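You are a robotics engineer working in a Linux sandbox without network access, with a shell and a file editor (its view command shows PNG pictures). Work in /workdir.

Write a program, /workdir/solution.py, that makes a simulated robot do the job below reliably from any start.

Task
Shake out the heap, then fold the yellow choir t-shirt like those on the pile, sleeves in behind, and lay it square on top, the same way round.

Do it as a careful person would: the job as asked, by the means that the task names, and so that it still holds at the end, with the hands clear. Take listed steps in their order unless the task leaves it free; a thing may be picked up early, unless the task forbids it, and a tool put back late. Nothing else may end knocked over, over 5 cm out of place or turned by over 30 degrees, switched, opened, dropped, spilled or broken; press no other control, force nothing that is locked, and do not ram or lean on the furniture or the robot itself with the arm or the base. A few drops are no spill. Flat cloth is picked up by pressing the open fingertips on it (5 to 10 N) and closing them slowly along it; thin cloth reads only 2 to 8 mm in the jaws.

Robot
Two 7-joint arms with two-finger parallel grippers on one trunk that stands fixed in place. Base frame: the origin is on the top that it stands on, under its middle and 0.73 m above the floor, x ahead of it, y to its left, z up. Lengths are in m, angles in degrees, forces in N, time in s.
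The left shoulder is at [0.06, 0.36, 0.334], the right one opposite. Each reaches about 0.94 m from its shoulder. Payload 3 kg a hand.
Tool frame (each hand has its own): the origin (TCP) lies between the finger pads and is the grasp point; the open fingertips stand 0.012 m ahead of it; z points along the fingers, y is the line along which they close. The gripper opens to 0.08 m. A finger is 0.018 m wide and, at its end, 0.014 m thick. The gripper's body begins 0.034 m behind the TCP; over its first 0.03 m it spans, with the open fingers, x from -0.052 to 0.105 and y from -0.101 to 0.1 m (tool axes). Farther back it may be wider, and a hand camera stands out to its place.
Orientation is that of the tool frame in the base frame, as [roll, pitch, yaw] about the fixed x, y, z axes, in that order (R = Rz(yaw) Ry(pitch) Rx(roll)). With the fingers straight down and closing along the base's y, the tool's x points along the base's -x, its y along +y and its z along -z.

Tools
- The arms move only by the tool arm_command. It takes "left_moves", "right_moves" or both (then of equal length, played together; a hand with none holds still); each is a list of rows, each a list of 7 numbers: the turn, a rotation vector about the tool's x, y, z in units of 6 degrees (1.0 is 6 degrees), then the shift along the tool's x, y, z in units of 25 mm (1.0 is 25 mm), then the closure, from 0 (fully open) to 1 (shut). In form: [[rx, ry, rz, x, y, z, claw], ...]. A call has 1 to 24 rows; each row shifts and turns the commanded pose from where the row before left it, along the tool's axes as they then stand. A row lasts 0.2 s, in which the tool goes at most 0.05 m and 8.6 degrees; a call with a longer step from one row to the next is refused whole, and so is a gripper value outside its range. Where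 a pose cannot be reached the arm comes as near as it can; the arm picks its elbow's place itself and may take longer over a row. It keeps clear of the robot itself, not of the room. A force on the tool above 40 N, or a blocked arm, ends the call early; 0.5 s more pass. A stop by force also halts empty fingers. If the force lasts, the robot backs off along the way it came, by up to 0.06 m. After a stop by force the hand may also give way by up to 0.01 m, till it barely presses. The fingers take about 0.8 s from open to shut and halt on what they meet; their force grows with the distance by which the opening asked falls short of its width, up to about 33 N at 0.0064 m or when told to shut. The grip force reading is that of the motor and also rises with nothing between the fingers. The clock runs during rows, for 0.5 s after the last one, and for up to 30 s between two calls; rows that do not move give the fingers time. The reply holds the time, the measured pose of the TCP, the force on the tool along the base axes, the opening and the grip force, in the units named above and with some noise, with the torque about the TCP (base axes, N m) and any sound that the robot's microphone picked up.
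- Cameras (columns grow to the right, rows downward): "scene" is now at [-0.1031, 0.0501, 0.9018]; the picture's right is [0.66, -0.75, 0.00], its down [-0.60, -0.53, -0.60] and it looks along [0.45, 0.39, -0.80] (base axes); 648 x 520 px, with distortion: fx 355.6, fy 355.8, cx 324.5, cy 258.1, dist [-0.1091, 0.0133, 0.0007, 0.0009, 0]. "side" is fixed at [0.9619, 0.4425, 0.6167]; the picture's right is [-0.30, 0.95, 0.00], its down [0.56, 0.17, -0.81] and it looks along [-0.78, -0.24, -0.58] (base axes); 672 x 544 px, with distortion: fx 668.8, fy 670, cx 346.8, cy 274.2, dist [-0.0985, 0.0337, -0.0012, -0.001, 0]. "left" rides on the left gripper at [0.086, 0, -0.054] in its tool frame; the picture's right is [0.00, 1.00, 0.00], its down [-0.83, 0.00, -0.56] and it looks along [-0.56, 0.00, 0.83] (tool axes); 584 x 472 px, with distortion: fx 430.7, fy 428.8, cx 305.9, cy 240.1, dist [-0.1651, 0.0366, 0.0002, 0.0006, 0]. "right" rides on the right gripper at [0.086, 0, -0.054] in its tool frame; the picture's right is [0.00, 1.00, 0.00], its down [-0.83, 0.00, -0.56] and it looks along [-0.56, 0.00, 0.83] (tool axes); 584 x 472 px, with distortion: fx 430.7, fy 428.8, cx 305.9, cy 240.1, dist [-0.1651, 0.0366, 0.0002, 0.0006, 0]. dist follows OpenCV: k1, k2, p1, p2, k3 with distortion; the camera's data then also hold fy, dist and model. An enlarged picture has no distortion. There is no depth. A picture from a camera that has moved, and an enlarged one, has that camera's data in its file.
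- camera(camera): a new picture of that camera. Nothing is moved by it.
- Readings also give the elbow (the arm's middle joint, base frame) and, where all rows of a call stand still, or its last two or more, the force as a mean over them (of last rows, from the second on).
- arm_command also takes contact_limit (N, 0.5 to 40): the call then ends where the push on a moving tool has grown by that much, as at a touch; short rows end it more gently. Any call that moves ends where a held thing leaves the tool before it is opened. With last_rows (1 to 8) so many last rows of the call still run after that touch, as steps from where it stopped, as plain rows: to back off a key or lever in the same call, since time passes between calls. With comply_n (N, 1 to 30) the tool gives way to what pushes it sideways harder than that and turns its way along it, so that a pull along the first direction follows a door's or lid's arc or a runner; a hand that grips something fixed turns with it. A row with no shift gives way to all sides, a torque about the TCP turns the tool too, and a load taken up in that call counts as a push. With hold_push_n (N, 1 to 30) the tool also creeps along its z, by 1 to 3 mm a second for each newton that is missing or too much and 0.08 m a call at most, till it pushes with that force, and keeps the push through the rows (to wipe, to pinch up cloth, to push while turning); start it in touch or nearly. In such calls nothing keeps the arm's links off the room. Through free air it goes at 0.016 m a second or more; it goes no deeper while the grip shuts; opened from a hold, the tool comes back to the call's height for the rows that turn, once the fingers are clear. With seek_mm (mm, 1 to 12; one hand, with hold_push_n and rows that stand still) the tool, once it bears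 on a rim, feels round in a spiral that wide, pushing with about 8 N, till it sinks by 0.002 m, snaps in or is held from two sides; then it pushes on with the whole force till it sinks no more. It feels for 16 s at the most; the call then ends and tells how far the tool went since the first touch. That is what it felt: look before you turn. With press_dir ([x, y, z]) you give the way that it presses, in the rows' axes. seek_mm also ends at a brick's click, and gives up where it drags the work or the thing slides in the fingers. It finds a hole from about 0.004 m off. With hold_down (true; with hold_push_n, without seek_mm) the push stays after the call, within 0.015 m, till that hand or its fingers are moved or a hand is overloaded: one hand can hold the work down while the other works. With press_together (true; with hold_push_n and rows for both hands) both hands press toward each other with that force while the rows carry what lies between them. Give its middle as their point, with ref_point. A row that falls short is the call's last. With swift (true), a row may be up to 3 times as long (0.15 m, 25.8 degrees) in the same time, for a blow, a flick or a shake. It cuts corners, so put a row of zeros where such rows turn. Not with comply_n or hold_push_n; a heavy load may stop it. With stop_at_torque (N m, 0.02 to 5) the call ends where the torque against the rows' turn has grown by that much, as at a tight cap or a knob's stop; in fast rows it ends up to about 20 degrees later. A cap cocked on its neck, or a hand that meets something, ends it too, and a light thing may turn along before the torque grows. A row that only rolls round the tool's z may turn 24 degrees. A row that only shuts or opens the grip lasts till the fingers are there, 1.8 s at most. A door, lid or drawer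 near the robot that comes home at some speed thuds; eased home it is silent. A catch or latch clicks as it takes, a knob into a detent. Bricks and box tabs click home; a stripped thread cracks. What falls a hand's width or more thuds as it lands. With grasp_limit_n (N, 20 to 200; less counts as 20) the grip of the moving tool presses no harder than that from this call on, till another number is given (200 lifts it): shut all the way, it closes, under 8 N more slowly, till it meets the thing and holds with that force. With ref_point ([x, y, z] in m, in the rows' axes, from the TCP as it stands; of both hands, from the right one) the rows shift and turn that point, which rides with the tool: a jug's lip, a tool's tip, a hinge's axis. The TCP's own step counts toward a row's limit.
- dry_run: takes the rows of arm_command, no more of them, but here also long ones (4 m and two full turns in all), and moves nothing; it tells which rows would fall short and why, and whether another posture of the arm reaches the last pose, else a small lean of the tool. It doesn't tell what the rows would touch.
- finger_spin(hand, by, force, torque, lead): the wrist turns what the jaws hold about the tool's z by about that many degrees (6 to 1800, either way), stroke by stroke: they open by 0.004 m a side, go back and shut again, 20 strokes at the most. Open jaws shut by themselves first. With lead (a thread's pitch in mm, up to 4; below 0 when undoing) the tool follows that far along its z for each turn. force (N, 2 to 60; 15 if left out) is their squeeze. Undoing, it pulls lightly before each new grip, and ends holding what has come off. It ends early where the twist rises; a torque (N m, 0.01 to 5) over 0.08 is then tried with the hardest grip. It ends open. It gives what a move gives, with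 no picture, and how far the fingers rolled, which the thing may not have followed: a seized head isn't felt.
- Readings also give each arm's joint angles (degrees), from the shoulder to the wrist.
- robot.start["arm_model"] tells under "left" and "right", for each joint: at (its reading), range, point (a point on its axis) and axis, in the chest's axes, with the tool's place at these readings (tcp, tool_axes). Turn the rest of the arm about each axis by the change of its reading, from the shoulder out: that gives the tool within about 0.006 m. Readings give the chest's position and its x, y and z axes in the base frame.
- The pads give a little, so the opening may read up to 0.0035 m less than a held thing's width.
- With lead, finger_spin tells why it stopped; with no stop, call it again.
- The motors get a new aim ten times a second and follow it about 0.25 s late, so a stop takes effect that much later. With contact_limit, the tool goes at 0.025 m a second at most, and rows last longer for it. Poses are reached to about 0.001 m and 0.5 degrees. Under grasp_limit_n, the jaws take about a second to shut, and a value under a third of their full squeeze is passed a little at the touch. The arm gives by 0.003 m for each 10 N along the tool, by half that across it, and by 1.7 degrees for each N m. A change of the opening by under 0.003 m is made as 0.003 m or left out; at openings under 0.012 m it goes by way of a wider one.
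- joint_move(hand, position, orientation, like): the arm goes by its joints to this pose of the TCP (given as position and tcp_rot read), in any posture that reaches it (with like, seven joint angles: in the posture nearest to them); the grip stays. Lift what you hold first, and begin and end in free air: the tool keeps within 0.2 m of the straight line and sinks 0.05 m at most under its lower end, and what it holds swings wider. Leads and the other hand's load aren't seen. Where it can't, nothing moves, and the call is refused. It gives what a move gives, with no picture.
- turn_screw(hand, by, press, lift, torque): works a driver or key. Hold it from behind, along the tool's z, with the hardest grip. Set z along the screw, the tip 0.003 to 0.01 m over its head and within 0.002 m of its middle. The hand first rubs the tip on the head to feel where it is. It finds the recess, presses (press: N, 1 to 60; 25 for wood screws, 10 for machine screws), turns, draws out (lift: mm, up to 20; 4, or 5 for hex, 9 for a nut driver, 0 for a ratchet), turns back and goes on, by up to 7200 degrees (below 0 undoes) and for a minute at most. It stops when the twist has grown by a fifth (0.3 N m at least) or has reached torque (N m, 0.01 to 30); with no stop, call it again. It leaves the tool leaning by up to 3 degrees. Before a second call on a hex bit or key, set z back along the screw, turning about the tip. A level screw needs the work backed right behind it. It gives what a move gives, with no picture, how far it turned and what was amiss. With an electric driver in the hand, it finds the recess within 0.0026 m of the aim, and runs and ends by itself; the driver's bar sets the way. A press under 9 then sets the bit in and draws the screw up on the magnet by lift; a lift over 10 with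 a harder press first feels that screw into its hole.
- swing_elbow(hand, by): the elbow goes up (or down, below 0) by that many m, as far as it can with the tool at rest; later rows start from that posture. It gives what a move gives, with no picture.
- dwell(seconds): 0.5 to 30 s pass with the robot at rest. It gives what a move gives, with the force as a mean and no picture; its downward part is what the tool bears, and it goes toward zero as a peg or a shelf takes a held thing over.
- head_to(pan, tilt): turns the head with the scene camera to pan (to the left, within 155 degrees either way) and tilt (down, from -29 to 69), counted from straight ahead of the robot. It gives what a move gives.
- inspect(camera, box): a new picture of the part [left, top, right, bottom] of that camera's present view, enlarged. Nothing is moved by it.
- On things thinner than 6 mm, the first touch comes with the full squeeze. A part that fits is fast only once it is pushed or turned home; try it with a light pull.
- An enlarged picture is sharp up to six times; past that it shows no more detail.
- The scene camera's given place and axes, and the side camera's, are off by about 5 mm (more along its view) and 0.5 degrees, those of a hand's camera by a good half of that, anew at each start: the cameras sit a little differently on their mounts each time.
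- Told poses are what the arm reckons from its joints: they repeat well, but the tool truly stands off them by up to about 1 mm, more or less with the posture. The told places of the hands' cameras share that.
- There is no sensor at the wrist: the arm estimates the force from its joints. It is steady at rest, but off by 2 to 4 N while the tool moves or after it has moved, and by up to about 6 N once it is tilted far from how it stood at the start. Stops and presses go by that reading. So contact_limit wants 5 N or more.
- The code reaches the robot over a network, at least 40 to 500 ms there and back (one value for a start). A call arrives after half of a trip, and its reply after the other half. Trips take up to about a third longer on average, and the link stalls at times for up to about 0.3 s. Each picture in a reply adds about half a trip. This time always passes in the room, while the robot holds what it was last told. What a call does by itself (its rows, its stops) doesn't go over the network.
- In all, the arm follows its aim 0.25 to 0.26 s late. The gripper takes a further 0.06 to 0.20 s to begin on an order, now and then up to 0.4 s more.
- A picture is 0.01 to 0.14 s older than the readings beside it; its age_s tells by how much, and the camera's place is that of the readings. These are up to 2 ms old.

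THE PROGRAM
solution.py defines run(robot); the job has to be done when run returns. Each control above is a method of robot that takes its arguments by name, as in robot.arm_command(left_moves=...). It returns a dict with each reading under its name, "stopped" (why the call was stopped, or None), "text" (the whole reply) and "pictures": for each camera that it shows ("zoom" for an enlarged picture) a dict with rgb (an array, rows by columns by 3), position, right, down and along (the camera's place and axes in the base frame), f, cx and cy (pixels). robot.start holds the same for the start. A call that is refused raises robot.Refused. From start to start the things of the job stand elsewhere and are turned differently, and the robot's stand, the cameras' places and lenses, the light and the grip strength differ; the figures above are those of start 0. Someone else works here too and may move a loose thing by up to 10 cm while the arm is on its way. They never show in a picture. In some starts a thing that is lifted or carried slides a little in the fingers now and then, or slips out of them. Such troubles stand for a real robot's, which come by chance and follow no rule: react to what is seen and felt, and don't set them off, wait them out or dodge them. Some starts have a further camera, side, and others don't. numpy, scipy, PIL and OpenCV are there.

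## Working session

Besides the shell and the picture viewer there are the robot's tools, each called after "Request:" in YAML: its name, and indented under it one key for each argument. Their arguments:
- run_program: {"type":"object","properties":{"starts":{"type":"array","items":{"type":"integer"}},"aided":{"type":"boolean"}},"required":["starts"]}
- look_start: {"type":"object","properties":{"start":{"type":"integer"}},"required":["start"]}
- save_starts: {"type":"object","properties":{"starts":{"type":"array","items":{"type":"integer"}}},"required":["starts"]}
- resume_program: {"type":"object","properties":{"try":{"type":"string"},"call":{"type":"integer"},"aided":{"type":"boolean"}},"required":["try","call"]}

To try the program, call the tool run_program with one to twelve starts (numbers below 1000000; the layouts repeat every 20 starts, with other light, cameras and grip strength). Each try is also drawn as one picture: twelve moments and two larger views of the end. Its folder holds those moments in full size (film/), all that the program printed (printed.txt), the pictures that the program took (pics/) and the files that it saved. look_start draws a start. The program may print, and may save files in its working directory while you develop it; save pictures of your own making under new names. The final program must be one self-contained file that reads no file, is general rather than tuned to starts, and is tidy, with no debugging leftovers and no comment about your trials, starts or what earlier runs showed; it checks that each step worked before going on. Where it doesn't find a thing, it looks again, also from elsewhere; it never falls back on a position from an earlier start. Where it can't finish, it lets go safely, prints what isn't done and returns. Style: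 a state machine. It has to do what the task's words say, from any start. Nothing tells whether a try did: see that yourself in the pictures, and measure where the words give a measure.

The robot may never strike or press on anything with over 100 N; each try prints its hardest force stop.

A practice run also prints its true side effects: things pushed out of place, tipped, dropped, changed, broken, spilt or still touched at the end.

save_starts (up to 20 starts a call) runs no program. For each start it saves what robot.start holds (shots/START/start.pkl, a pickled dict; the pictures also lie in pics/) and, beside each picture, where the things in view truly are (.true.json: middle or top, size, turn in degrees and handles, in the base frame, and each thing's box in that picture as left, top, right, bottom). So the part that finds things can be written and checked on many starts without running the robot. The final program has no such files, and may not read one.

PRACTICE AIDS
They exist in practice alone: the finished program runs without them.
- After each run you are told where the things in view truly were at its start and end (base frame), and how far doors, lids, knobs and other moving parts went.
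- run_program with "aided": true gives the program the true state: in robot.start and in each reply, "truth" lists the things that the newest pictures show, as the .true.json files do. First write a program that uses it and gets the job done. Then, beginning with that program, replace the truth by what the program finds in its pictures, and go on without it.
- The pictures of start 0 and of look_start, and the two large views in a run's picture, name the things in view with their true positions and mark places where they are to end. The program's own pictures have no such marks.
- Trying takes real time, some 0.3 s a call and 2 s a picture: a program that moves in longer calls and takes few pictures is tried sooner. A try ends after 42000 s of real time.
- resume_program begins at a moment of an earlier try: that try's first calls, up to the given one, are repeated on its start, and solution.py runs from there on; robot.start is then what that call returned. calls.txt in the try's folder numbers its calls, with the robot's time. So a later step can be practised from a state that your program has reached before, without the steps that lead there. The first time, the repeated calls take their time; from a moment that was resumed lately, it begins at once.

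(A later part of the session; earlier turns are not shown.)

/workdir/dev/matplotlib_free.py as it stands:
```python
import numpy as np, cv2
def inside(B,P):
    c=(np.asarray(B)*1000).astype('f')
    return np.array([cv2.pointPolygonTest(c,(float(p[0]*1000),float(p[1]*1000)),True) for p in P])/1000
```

View /workdir/dev/v.png

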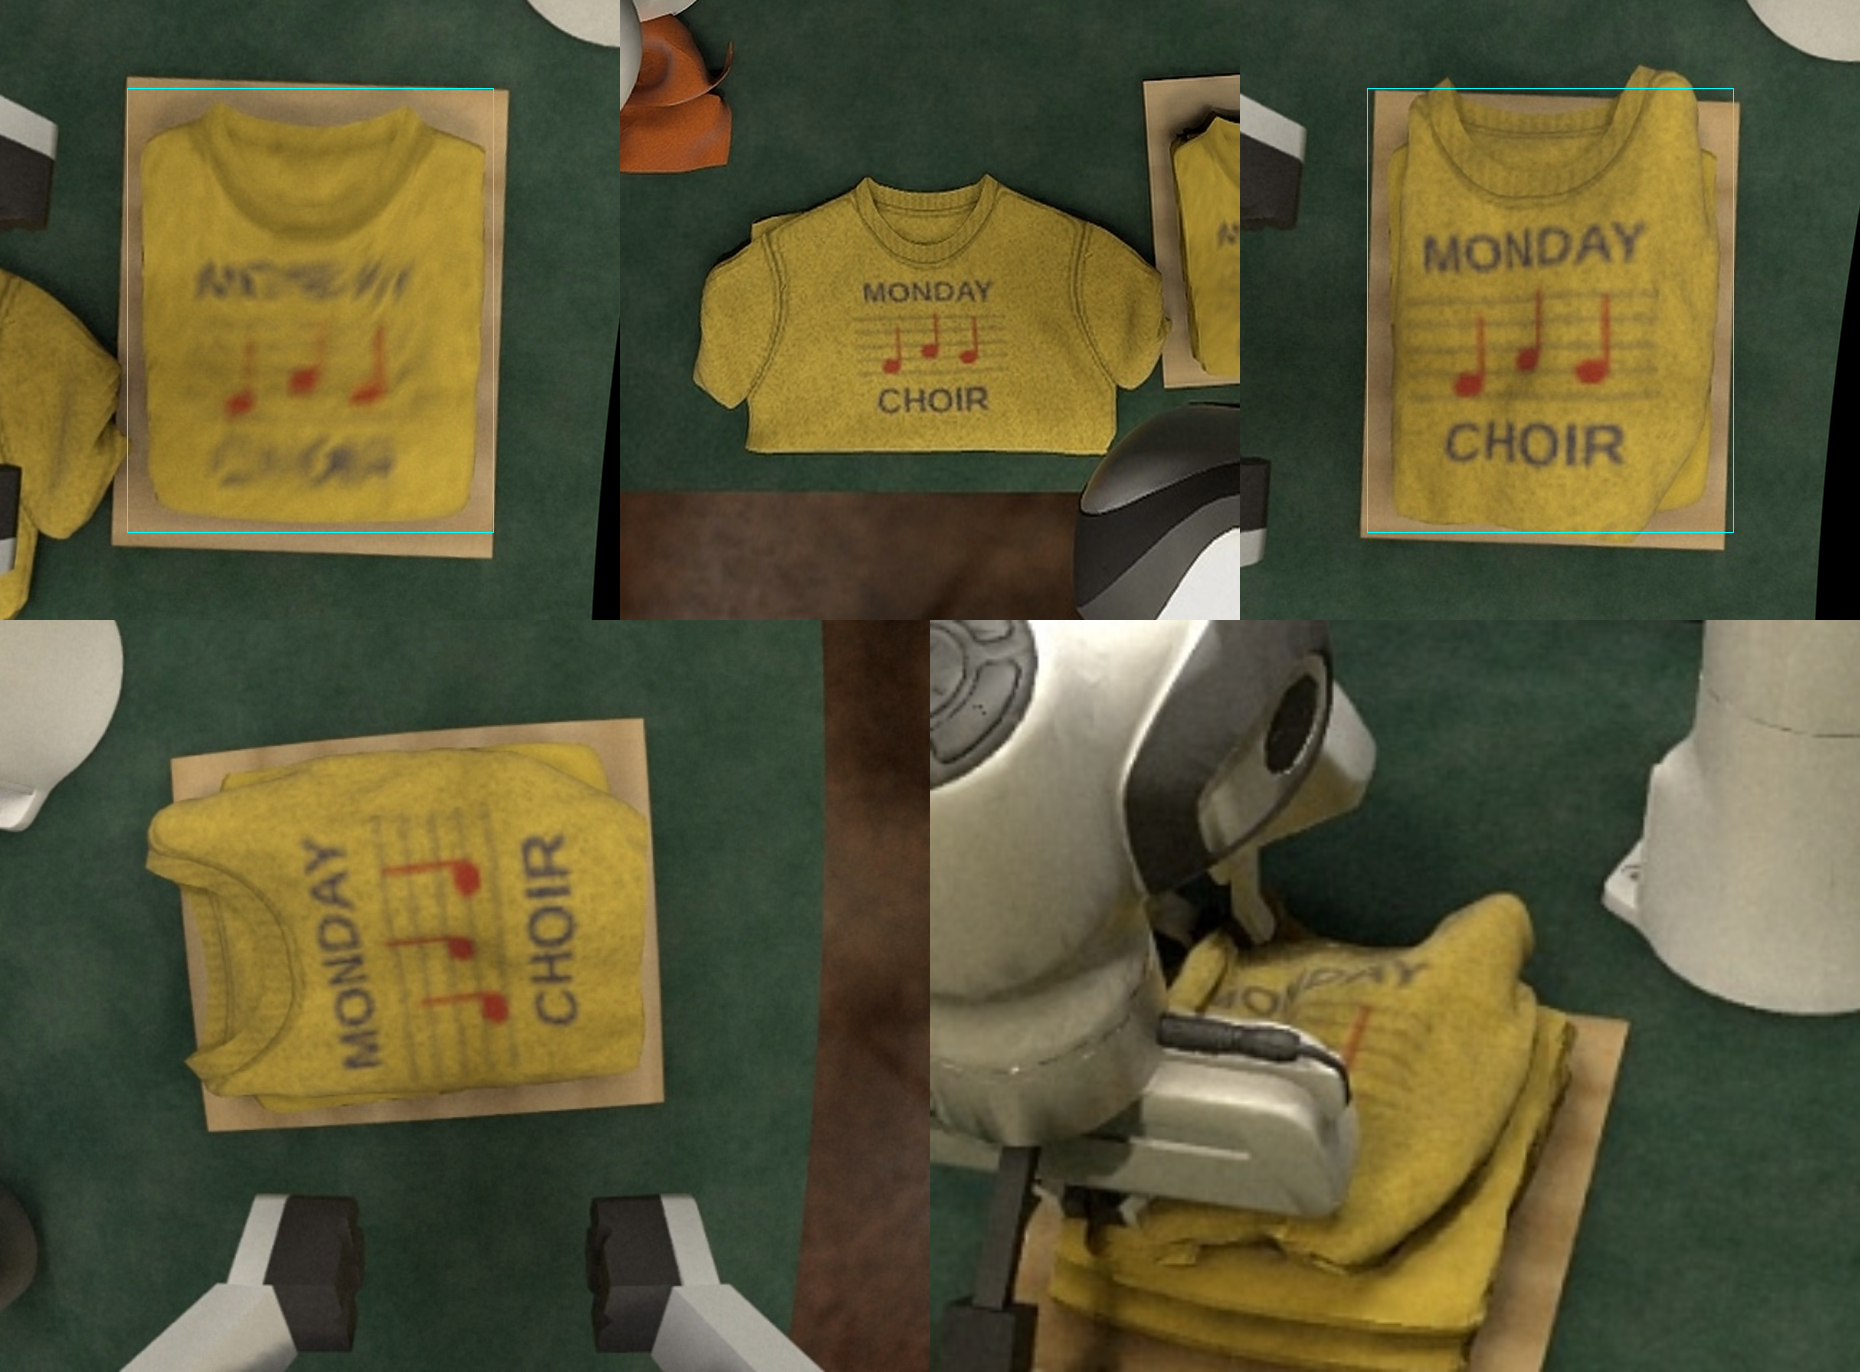

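```bash
cd /workdir/dev; cat free.py; sed -n 40,200p cloth.py | cut -c1-240; sed -n 11,75p mock.py | cut -c1-260
```

```text
import sys,time,os; os.environ['OPENBLAS_NUM_THREADS']='1'; sys.path.insert(0,'/workdir/dev')
from mock import *
from vis import *
from multiprocessing import Pool
Z=np.array([0,0,1.]); HS=('left','right')
def v3(p,z): return np.array([p[0],p[1],z],float)
def unit(v): return np.asarray(v,float)/np.linalg.norm(v)
def dn(d):
    y=unit(v3(d,0)); return np.stack([np.cross(y,-Z),y,-Z],1)
class Free(Mock):
    def __init__(s,n=0,wide=False,**k):
        super().__init__(n,ik=False,**k); s.ims=[]; s.labs=[]
        for h,y in zip(HS,(0.5,-0.7)): s.cmd[h]=[np.array([0.4,y,0.4]),dn([1,0])]; s.pose[h]=list(s.cmd[h])
        if wide: s.OB=s.OB[:2]+[box([0,0,-0.05],[2,2,0.05],rad=0.012,mu=s.OB[-1][0,3])]; f=s.support; s.support=lambda p:max(f(p),0)
    def go(s,speed=0.2,T=None,**G):
        G={h:(g if isinstance(g,list) else [g]) for h,g in G.items()}; sm={h:list(v) for h,v in s.cmd.items()}
        def follow():
            for h in sm: sm[h]=[sm[h][0]+(s.cmd[h][0]-sm[h][0])*0.22,sm[h][1]@Rot.from_rotvec(Rot.from_matrix(sm[h][1].T@s.cmd[h][1]).as_rotvec()*0.22).as_matrix()]
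            s.tick(sm)
        for k in range(max(map(len,G.values()))):
            a={h:list(s.cmd[h]) for h in G}; b={}
            for h,g in G.items():
                w=g[min(k,len(g)-1)]; b[h]=(np.array(w[0],float),w[1]) if isinstance(w,tuple) else (np.array(w,float),a[h][1])
            rv={h:Rot.from_matrix(a[h][1].T@b[h][1]).as_rotvec() for h in G}
            n=max(2,int((T or max(max(np.linalg.norm(b[h][0]-a[h][0])/speed,np.linalg.norm(rv[h])/0.7) for h in G))/0.02))
            for j in range(1,n+1):
                for h in G: s.cmd[h]=[a[h][0]+(b[h][0]-a[h][0])*j/n,a[h][1]@Rot.from_rotvec(rv[h]*j/n).as_matrix()]
                follow()
        for _ in range(20): follow()
    def pinch(s,op=0.03,**G):
        for h,(p,d) in G.items():
            s.cmd[h]=[v3(p,s.support(p)+0.013),dn(d) if np.ndim(d)==1 else d]; s.pose[h]=list(s.cmd[h]); s.gap[h]=s.want[h]=op
        s.idle(0.04)
        for k in range(1,11):
            for h in G: s.want[h]=op*(1-k/10)
            s.idle(0.06)
        s.idle(0.1); return all(s.gap[h]>0.001 for h in G)
    def drop(s,*hs):
        hs=hs or HS
        for h in hs: s.want[h]=0.035
        s.idle(0.5)
        for h in hs: s.cmd[h]=[np.array([0.4,0.9 if h=='left' else -0.9,0.6]),s.cmd[h][1]]; s.pose[h]=list(s.cmd[h])
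        s.idle(0.4)
    def mat(s,u,v):
        c=s.c; d=np.linalg.norm(c.UV-[u,v],axis=1); k=np.argsort(d)[:8]; w=1/(d[k]+0.004)
        A=np.c_[c.UV[k]-[u,v],np.ones(8)]*w[:,None]; return np.linalg.lstsq(A,c.X[k,:3]*w[:,None],rcond=None)[0][2]
    def snap(s,lab='',side=None,at=None,f=850):
        X=s.c.X[:,:3]; at=(X.max(0)+X.min(0))/2 if at is None else np.array(at)
        s.ims.append(s.view(at+(np.array([0,0,1.5]) if side is None else unit(side)*1.5),at,f=f,w=300,h=300)); s.labs.append(lab)
    def score(s):
        l=(s.c.X[:,:2]-s.pc)@s.pR[:2,:2]; lo,hi=l.min(0),l.max(0); col=(s.mat(0,0.02)[:2]-s.pc)@s.pR[:2,:2]
        return 'L%d W%d e%d,%d,%d,%d c%d h%d'%tuple(np.round(1000*np.r_[hi-lo,lo+[0.1145,0.0945],hi-[0.1145,0.0945],col[1],s.c.X[:,2].max()-0.048]))
def runall(fn,args,out='/workdir/dev/v.png'):
    t=time.time()
    with Pool(2) as p: R=p.starmap(fn,[(a,) for a in args],1)
    n=max(len(r[0]) for r in R); ims=[];labs=[]
    for i,l in R: ims+=i+[i[0]*0]*(n-len(i)); labs+=l+['']*(n-len(i))
    save(tile(ims,n,labs),out); print('took',round(time.time()-t))
        nxt[k]=head[c]
        head[c]=k
        for j in range(MC):
            old[k*MC+j]=mem[k*MC+j]
        mem[k*MC]=0
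    m=0
    for t in range(nt):
        a=T[t*3]
        b=T[t*3+1]
        c=T[t*3+2]
        A=X[a]
        e1=X[b]-A
        e2=X[c]-A
        lo=min(A,X[b],X[c])-0.009
        hi=max(A,X[b],X[c])+0.009
        N=cross(e1,e2)
        nn=1/(dot(N,N)+1e-16)
        g1=cross(e2,N)*nn
        g2=cross(N,e1)*nn
        N=N*sqrt(nn)
        l=lo*(1/CELL)
        u=hi*(1/CELL)
        for ix in range(ifloor(l.x),ifloor(u.x)+1):
            for iy in range(ifloor(l.y),ifloor(u.y)+1):
                for iz in range(ifloor(l.z),ifloor(u.z)+1):
                    q=head[(ix&31)|(iy&31)<<5|(iz&31)<<10]
                    while q>=0:
                        k=q
                        q=nxt[q]
                        if anyneg(min(X[k]-lo,hi-X[k])) or k==a or k==b or k==c: continue
                        r=X[k]-A
                        b1=dot(r,g1)
                        b2=dot(r,g2)
                        b0=1-b1-b2
                        if min(b0,b1,b2)<-0.09: continue
                        d=dot(r,N)
                        vn=dot(V[k]-V[a]*b0-V[b]*b1-V[c]*b2,N)
                        if abs(d)>h+0.0012+abs(vn)*tau*1.3: continue
                        s=1
                        if d<0: s=-1
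                        for j in range(old[k*MC]):
                            o=old[k*MC+1+j]
                            so=(o&1)*2-1
                            o=o>>1
                            if o==t:
                                if abs(d)<h*1.3: s=so
                                break
                            if abs(d)<h*0.6:
                                hit=0
                                for z in range(3):
                                    w=T[o*3+z]
                                    if w==a or w==b or w==c: hit+=1
                                if hit==2: s=so
                        if m<cap:
                            duv=UV[k]-UV[a]*b0-UV[b]*b1-UV[c]*b2
                            far=sqrt(duv.x*duv.x+duv.y*duv.y)
                            hh=h*min(1.0,0.45+far*15)
                            if far<0.012 and abs(UV[k].z+UV[a].z+UV[b].z+UV[c].z)<abs(UV[a].z+UV[b].z+UV[c].z): s=INSIDE
                            CI[m*4]=k
                            CI[m*4+1]=a
                            CI[m*4+2]=b
                            CI[m*4+3]=c
                            CF[m*2]=N*s
                            CF[m*2+1]=vec(b0,b1,b2,hh)
                            m+=1
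                            j=mem[k*MC]
                            if j<MC-1:
                                mem[k*MC+1+j]=t*2+((s+1)>>1)
                                mem[k*MC]=j+1
    for k in range(n):
        p=X[k]*(1/CELL)
        head[(ifloor(p.x)&31)|(ifloor(p.y)&31)<<5|(ifloor(p.z)&31)<<10]=-1
    return m
@jit
def advance(X:vp,V:vp,P:vp,W:fp,D:vp,Nn:vp,T:ip,E:ip,EL:fp,B:ip,BC:vp,CI:ip,CF:vp,OB:vp,OI:ip,n:i,nt:i,ne:i,nb:i,m:i,no:i,steps:i,dt:f,mu:f,drag:f,damp:f,visc:f,soft:f):
    tau=dt*steps
    for k in range(n): Nn[k]=0.0
    for t in range(nt):
        a=T[t*3]
        b=T[t*3+1]
        c=T[t*3+2]
        N=cross(X[b]-X[a],X[c]-X[a])
        if t*2>nt: N=-N
        Nn[a]+=N
        Nn[b]+=N
        Nn[c]+=N
    for e in range(ne):
        a=E[e*2]
        b=E[e*2+1]
        d=X[b]-X[a]
        r=V[b]-V[a]
        r=(d*(dot(r,d)/(dot(d,d)+1e-10)*0.15)+r*(visc*tau))
        V[a]+=r
        V[b]-=r
    q=0
    for k in range(n):
        N=Nn[k]*rsqrt(dot(Nn[k],Nn[k])+1e-18)
        vn=dot(V[k],N)
        V[k]=V[k]*(1-damp*tau)-N*(vn*min(0.5,drag*abs(vn)*tau))
        for o in range(no):
            r=X[k]-OB[o*6]
            l=abs(vec(dot(r,OB[o*6+1]),dot(r,OB[o*6+2]),dot(r,OB[o*6+3])))-OB[o*6+4]
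            if max(l.x,l.y,l.z)<OB[o*6+4].w+0.012:
                OI[q*2]=k
                OI[q*2+1]=o*6
                q+=1
    for s in range(steps):
        if (s&3)==0:
            for e in range(nb):
                a=B[e*4]
                b=B[e*4+1]
                c=B[e*4+2]
                g=B[e*4+3]
                w=BC[e]
                r=((X[b]-X[a])*w.y+(X[c]-X[a])*w.z+(X[g]-X[a])*w.w+(((V[b]-V[a])*w.y+(V[c]-V[a])*w.z+(V[g]-V[a])*w.w)*0.004))*(dt*4)
                V[a]-=r*w.x
                V[b]-=r*w.y
                V[c]-=r*w.z
                V[g]-=r*w.w
        for k in range(n):
            P[k]=X[k]
            if W[k]>0.5: X[k]+=(V[k]+vec(0,0,-9.81)*dt)*dt
            else: X[k]+=D[k]*dt
        for e in range(ne):
            a=E[e*2]
            b=E[e*2+1]
            d=X[b]-X[a]
            r=1-EL[e]/sqrt(dot(d,d)+1e-12)
            r=d*(max(r,r*soft)/(W[a]+W[b]+0.001))
            X[a]+=r*W[a]
            X[b]-=r*W[b]
        for e in range(m):
            k=CI[e*4]
            a=CI[e*4+1]
            b=CI[e*4+2]
            c=CI[e*4+3]
            w=CF[e*2+1]
            r=X[k]-X[a]*w.x-X[b]*w.y-X[c]*w.z
            N=CF[e*2]
            pen=w.w-dot(r,N)
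            if pen>0:
                pen=min(pen,0.0002)
                r=r-(P[k]-P[a]*w.x-P[b]*w.y-P[c]*w.z)
                pen=min(pen,max(0.0,0.05*dt-dot(r,N)))
                r=r-N*dot(r,N)
                r=N*pen-r*min(1.0,mu*pen*rsqrt(dot(r,r)+1e-20))
                r=r/(W[k]+W[a]*w.x*w.x+W[b]*w.y*w.y+W[c]*w.z*w.z+0.15)
                X[k]+=r*W[k]
                X[a]-=r*(W[a]*w.x)
                X[b]-=r*(W[b]*w.y)
                X[c]-=r*(W[c]*w.z)
        for e in range(q):
            k=OI[e*2]
            o=OI[e*2+1]
            if W[k]<0.5: continue
            r=X[k]-OB[o]
            l=vec(dot(r,OB[o+1]),dot(r,OB[o+2]),dot(r,OB[o+3]))
            d=l-min(max(l,-OB[o+4]),OB[o+4])
            dd=sqrt(dot(d,d))
            pen=OB[o+4].w-dd
            if pen>0 and dd>1e-6:
    def __init__(s,n,seed=0,layers='auto',heap=True,ik=True,slip=0.0,tmu=0.6,film=None,**kw):
        s.rng=np.random.default_rng(seed*100+n); s.layers=layers; s.useik=ik; s.slip=slip; s.film=film; s.frames=[]
        s.S=S=pickle.load(open(f'/workdir/shots/{n%20}/start.pkl','rb'))
        s.T=json.load(open(f'/workdir/shots/{n%20}/pics/000_scene.true.json'))['things']
        s.pile=[t for t in s.T if t['name'].startswith('folded')][0]; s.pc=np.array(s.pile['centre'][:2]); s.pR=rz(s.pile['yaw']-90)
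        s.arm={h:Arm(h,S) for h in ('left','right')}; s.t=0; s.c=Cloth(**kw); s.tex=texture(s.rng)
        s.cmd={h:list(a.fk(a.q)[:2]) for h,a in s.arm.items()}; s.pose={h:list(v) for h,v in s.cmd.items()}
        s.gap={h:0.08 for h in s.arm}; s.want=dict(s.gap); s.held={h:None for h in s.arm}; s.F={h:0 for h in s.arm}; s.headpos=list(S['head pan, tilt']); s.quiet=0
        tb=TABLE.copy(); tb[0,3]=tmu
        s.OB=[box([*s.pc,0.0],[0.108,0.09,0.048],s.pR,rad=0.014,mu=0.6),box([*s.pc,-0.014],[0.135,0.11,0.02],s.pR,rad=0.005,mu=0.5),
              box([0.045,0.36,0.1],[0.085,0.075,0.2],rad=0.06),box([0.045,-0.36,0.1],[0.085,0.075,0.2],rad=0.06),tb]
        s.err=(s.rng.normal(size=3)*0.003,Rot.from_rotvec(s.rng.normal(size=3)*np.radians(0.3)).as_matrix()); s.gain=s.rng.uniform(0.75,1.1)
        s.warn=[]
        if heap: s.makeheap(n,seed)
        else: s.c.flat([0.33,0.0],-90)
        s.start=None
    def begin(s):
        s.t=0; s.start=s.rep(); s.start['arm_model']=s.S['arm_model']; s.start['pictures']={k:s.pic(k) for k in ('scene','left','right')}; return s
    def makeheap(s,n,seed):
        c=s.c; k=(n+7*seed)%24; f=f'/workdir/dev/heaps/{k}_{c.n}.npy'
        if not os.path.exists(f):
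            r=np.random.default_rng(k); c.flat([0,0.2],-90,up=k%2); big=[box([0,0,-0.05],[2,2,0.05],rad=0.012,mu=0.8)]
            g=np.linalg.norm(c.UV-c.UV[r.integers(c.n)],axis=1)<0.025; c.W[g]=0
            for v,T in (([0,0,0.4],1.2),([0,0,0],1.2),([0,0,-0.3],1.4)): c.D[g,:3]=v; c.run(int(T*250),big)
            c.W[:]=1; c.run(250,big); os.makedirs(os.path.dirname(f),exist_ok=True); np.save(f,c.X)
        X=np.load(f); X[:,:2]-=(X[:,:2].max(0)+X[:,:2].min(0))/2; X[:,:3]=X[:,:3]@rz(s.rng.uniform(0,360)).T
        X[:,:2]+=[min(0.425,0.54-X[:,0].max()),max(0.47,s.pc[1]+0.12-X[:,1].min())]; c.X[:]=X; c.V[:]=0; c.mem[:]=0; c.run(100,s.OB)
    def support(s,p):
        l=(np.array(p[:2])-s.pc)@s.pR[:2,:2]
        return 0.048 if abs(l[0])<0.115 and abs(l[1])<0.097 else 0.006 if abs(l[0])<0.14 and abs(l[1])<0.115 else 0.0 if p[0]<0.552 else -1
    def topmap(s,res=0.002):
        X=s.c.X; return rast(np.stack([X[:,0]/res,(X[:,1]+0.7)/res],1),X[:,2]+1,s.c.T,400,800)
    def grab(s,h):
        c=s.c; p,R=s.pose[h]; g=s.gap[h]; l=(c.X[:,:3]-p)@R
        pressed=s.F[h]>0.5; zmax=0.03 if pressed else 0.013
        k=(abs(l[:,0])<0.0145)&(abs(l[:,1])<g/2+0.005)&(l[:,2]<zmax)&(l[:,2]>-0.035)&(c.W>0.5)
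        Z,ID,_=s.topmap(); at=lambda P:Z[((P[...,1]+0.7)/0.002+0.5).astype(int).clip(0,799),(P[...,0]/0.002+0.5).astype(int).clip(0,399)]
        on=[at(p+R@[0,sg*(g/2+0.005),0.012])>0 for sg in(1,-1)]
        if pressed and not any(on) and not at(p+R@[0,0,0.012])>0: k[:]=False
        if pressed and k.any() and (s.layers=='top' or s.layers=='auto' and all(on)):
            vis=at(c.X)-1<c.X[:,2]+0.0012
            if (k&vis).any(): k&=vis
        k=np.flatnonzero(k)
        if len(k):
            uv=c.UV[k]; groups=len({(c.side[j]==0,)+tuple(np.round(c.UV[j]-uv[0],1)) for j in k})
            s.held[h]=dict(k=k,l=l[k],g=g,pressed=pressed,thick=0.0019*min(4,max(1,round(len(k)/3.5))),f=0,tent=min(g/2,0.02))
        else: s.held[h]=dict(k=k,thick=0.0)
    def tick(s,poses,n8=5):
        c=s.c; dt=n8*8*c.dt; s.t+=dt; active=False; OB=[]
        for h in s.arm:
            p,R=poses[h]; p=p.copy(); zs=s.support(p)+0.003+max((R@[x,y,0.012])[2]*-1 for x in(-0.009,0.009) for y in(-s.gap[h]/2-0.007,s.gap[h]/2+0.007))
            s.F[h]=max(0,(zs+0.0003-p[2])*3300); p[2]=max(p[2],zs); vel=(p-s.pose[h][0])/dt; s.pose[h]=[p,R]
            H=s.held[h]
            if s.want[h]<s.gap[h]-0.0015 and H is None and s.gap[h]>0.008: s.grab(h); H=s.held[h]
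            lo=H['thick'] if H else 0; g0=s.gap[h]; s.gap[h]=max(lo,g0+np.clip(s.want[h]-g0,-0.1*dt,0.1*dt))
            if H and (s.gap[h]>g0+1e-5 and s.gap[h]>0.006 or len(H['k'])==0 and s.gap[h]>0.001 and abs(s.want[h]-s.gap[h])<1e-4 or len(H['k']) and s.gap[h]>0.012 and np.linalg.norm(vel)>0.05):
                c.W[H['k']]=1; s.held[h]=H=None; active=True
            if H and len(H['k']) and s.slip and np.linalg.norm(vel)>0.1 and p[2]>0.1 and s.rng.random()<s.slip*dt:
                c.W[H['k']]=1; H.update(k=H['k'][:0],thick=0.0); s.say('slip',h)
            if H and len(H['k']):
                H['f']=f=max(H['f'],1-(s.gap[h]-lo)/max(H['g']-lo,1e-4)); l=H['l'].copy(); y=l[:,1].copy(); q=1-0.85*f
                l[:,1]=np.clip(y,-H['g']/2,H['g']/2)*q+(y-np.clip(y,-H['g']/2,H['g']/2))
                if H['pressed']: l[:,2]-=np.maximum(H['tent']-abs(y)*H['tent']/(H['g']/2),0)*np.sqrt(1-q*q)*0.9
                c.W[H['k']]=0; c.D[H['k'],:3]=(p+l@R.T-c.X[H['k'],:3])/dt; active|=abs(c.D[H['k']]).max()>0.002
                e=np.isin(c.E,H['k']).sum(1)==1; st=np.linalg.norm(c.X[c.E[e,0]]-c.X[c.E[e,1]],axis=1)/c.EL[e]
```

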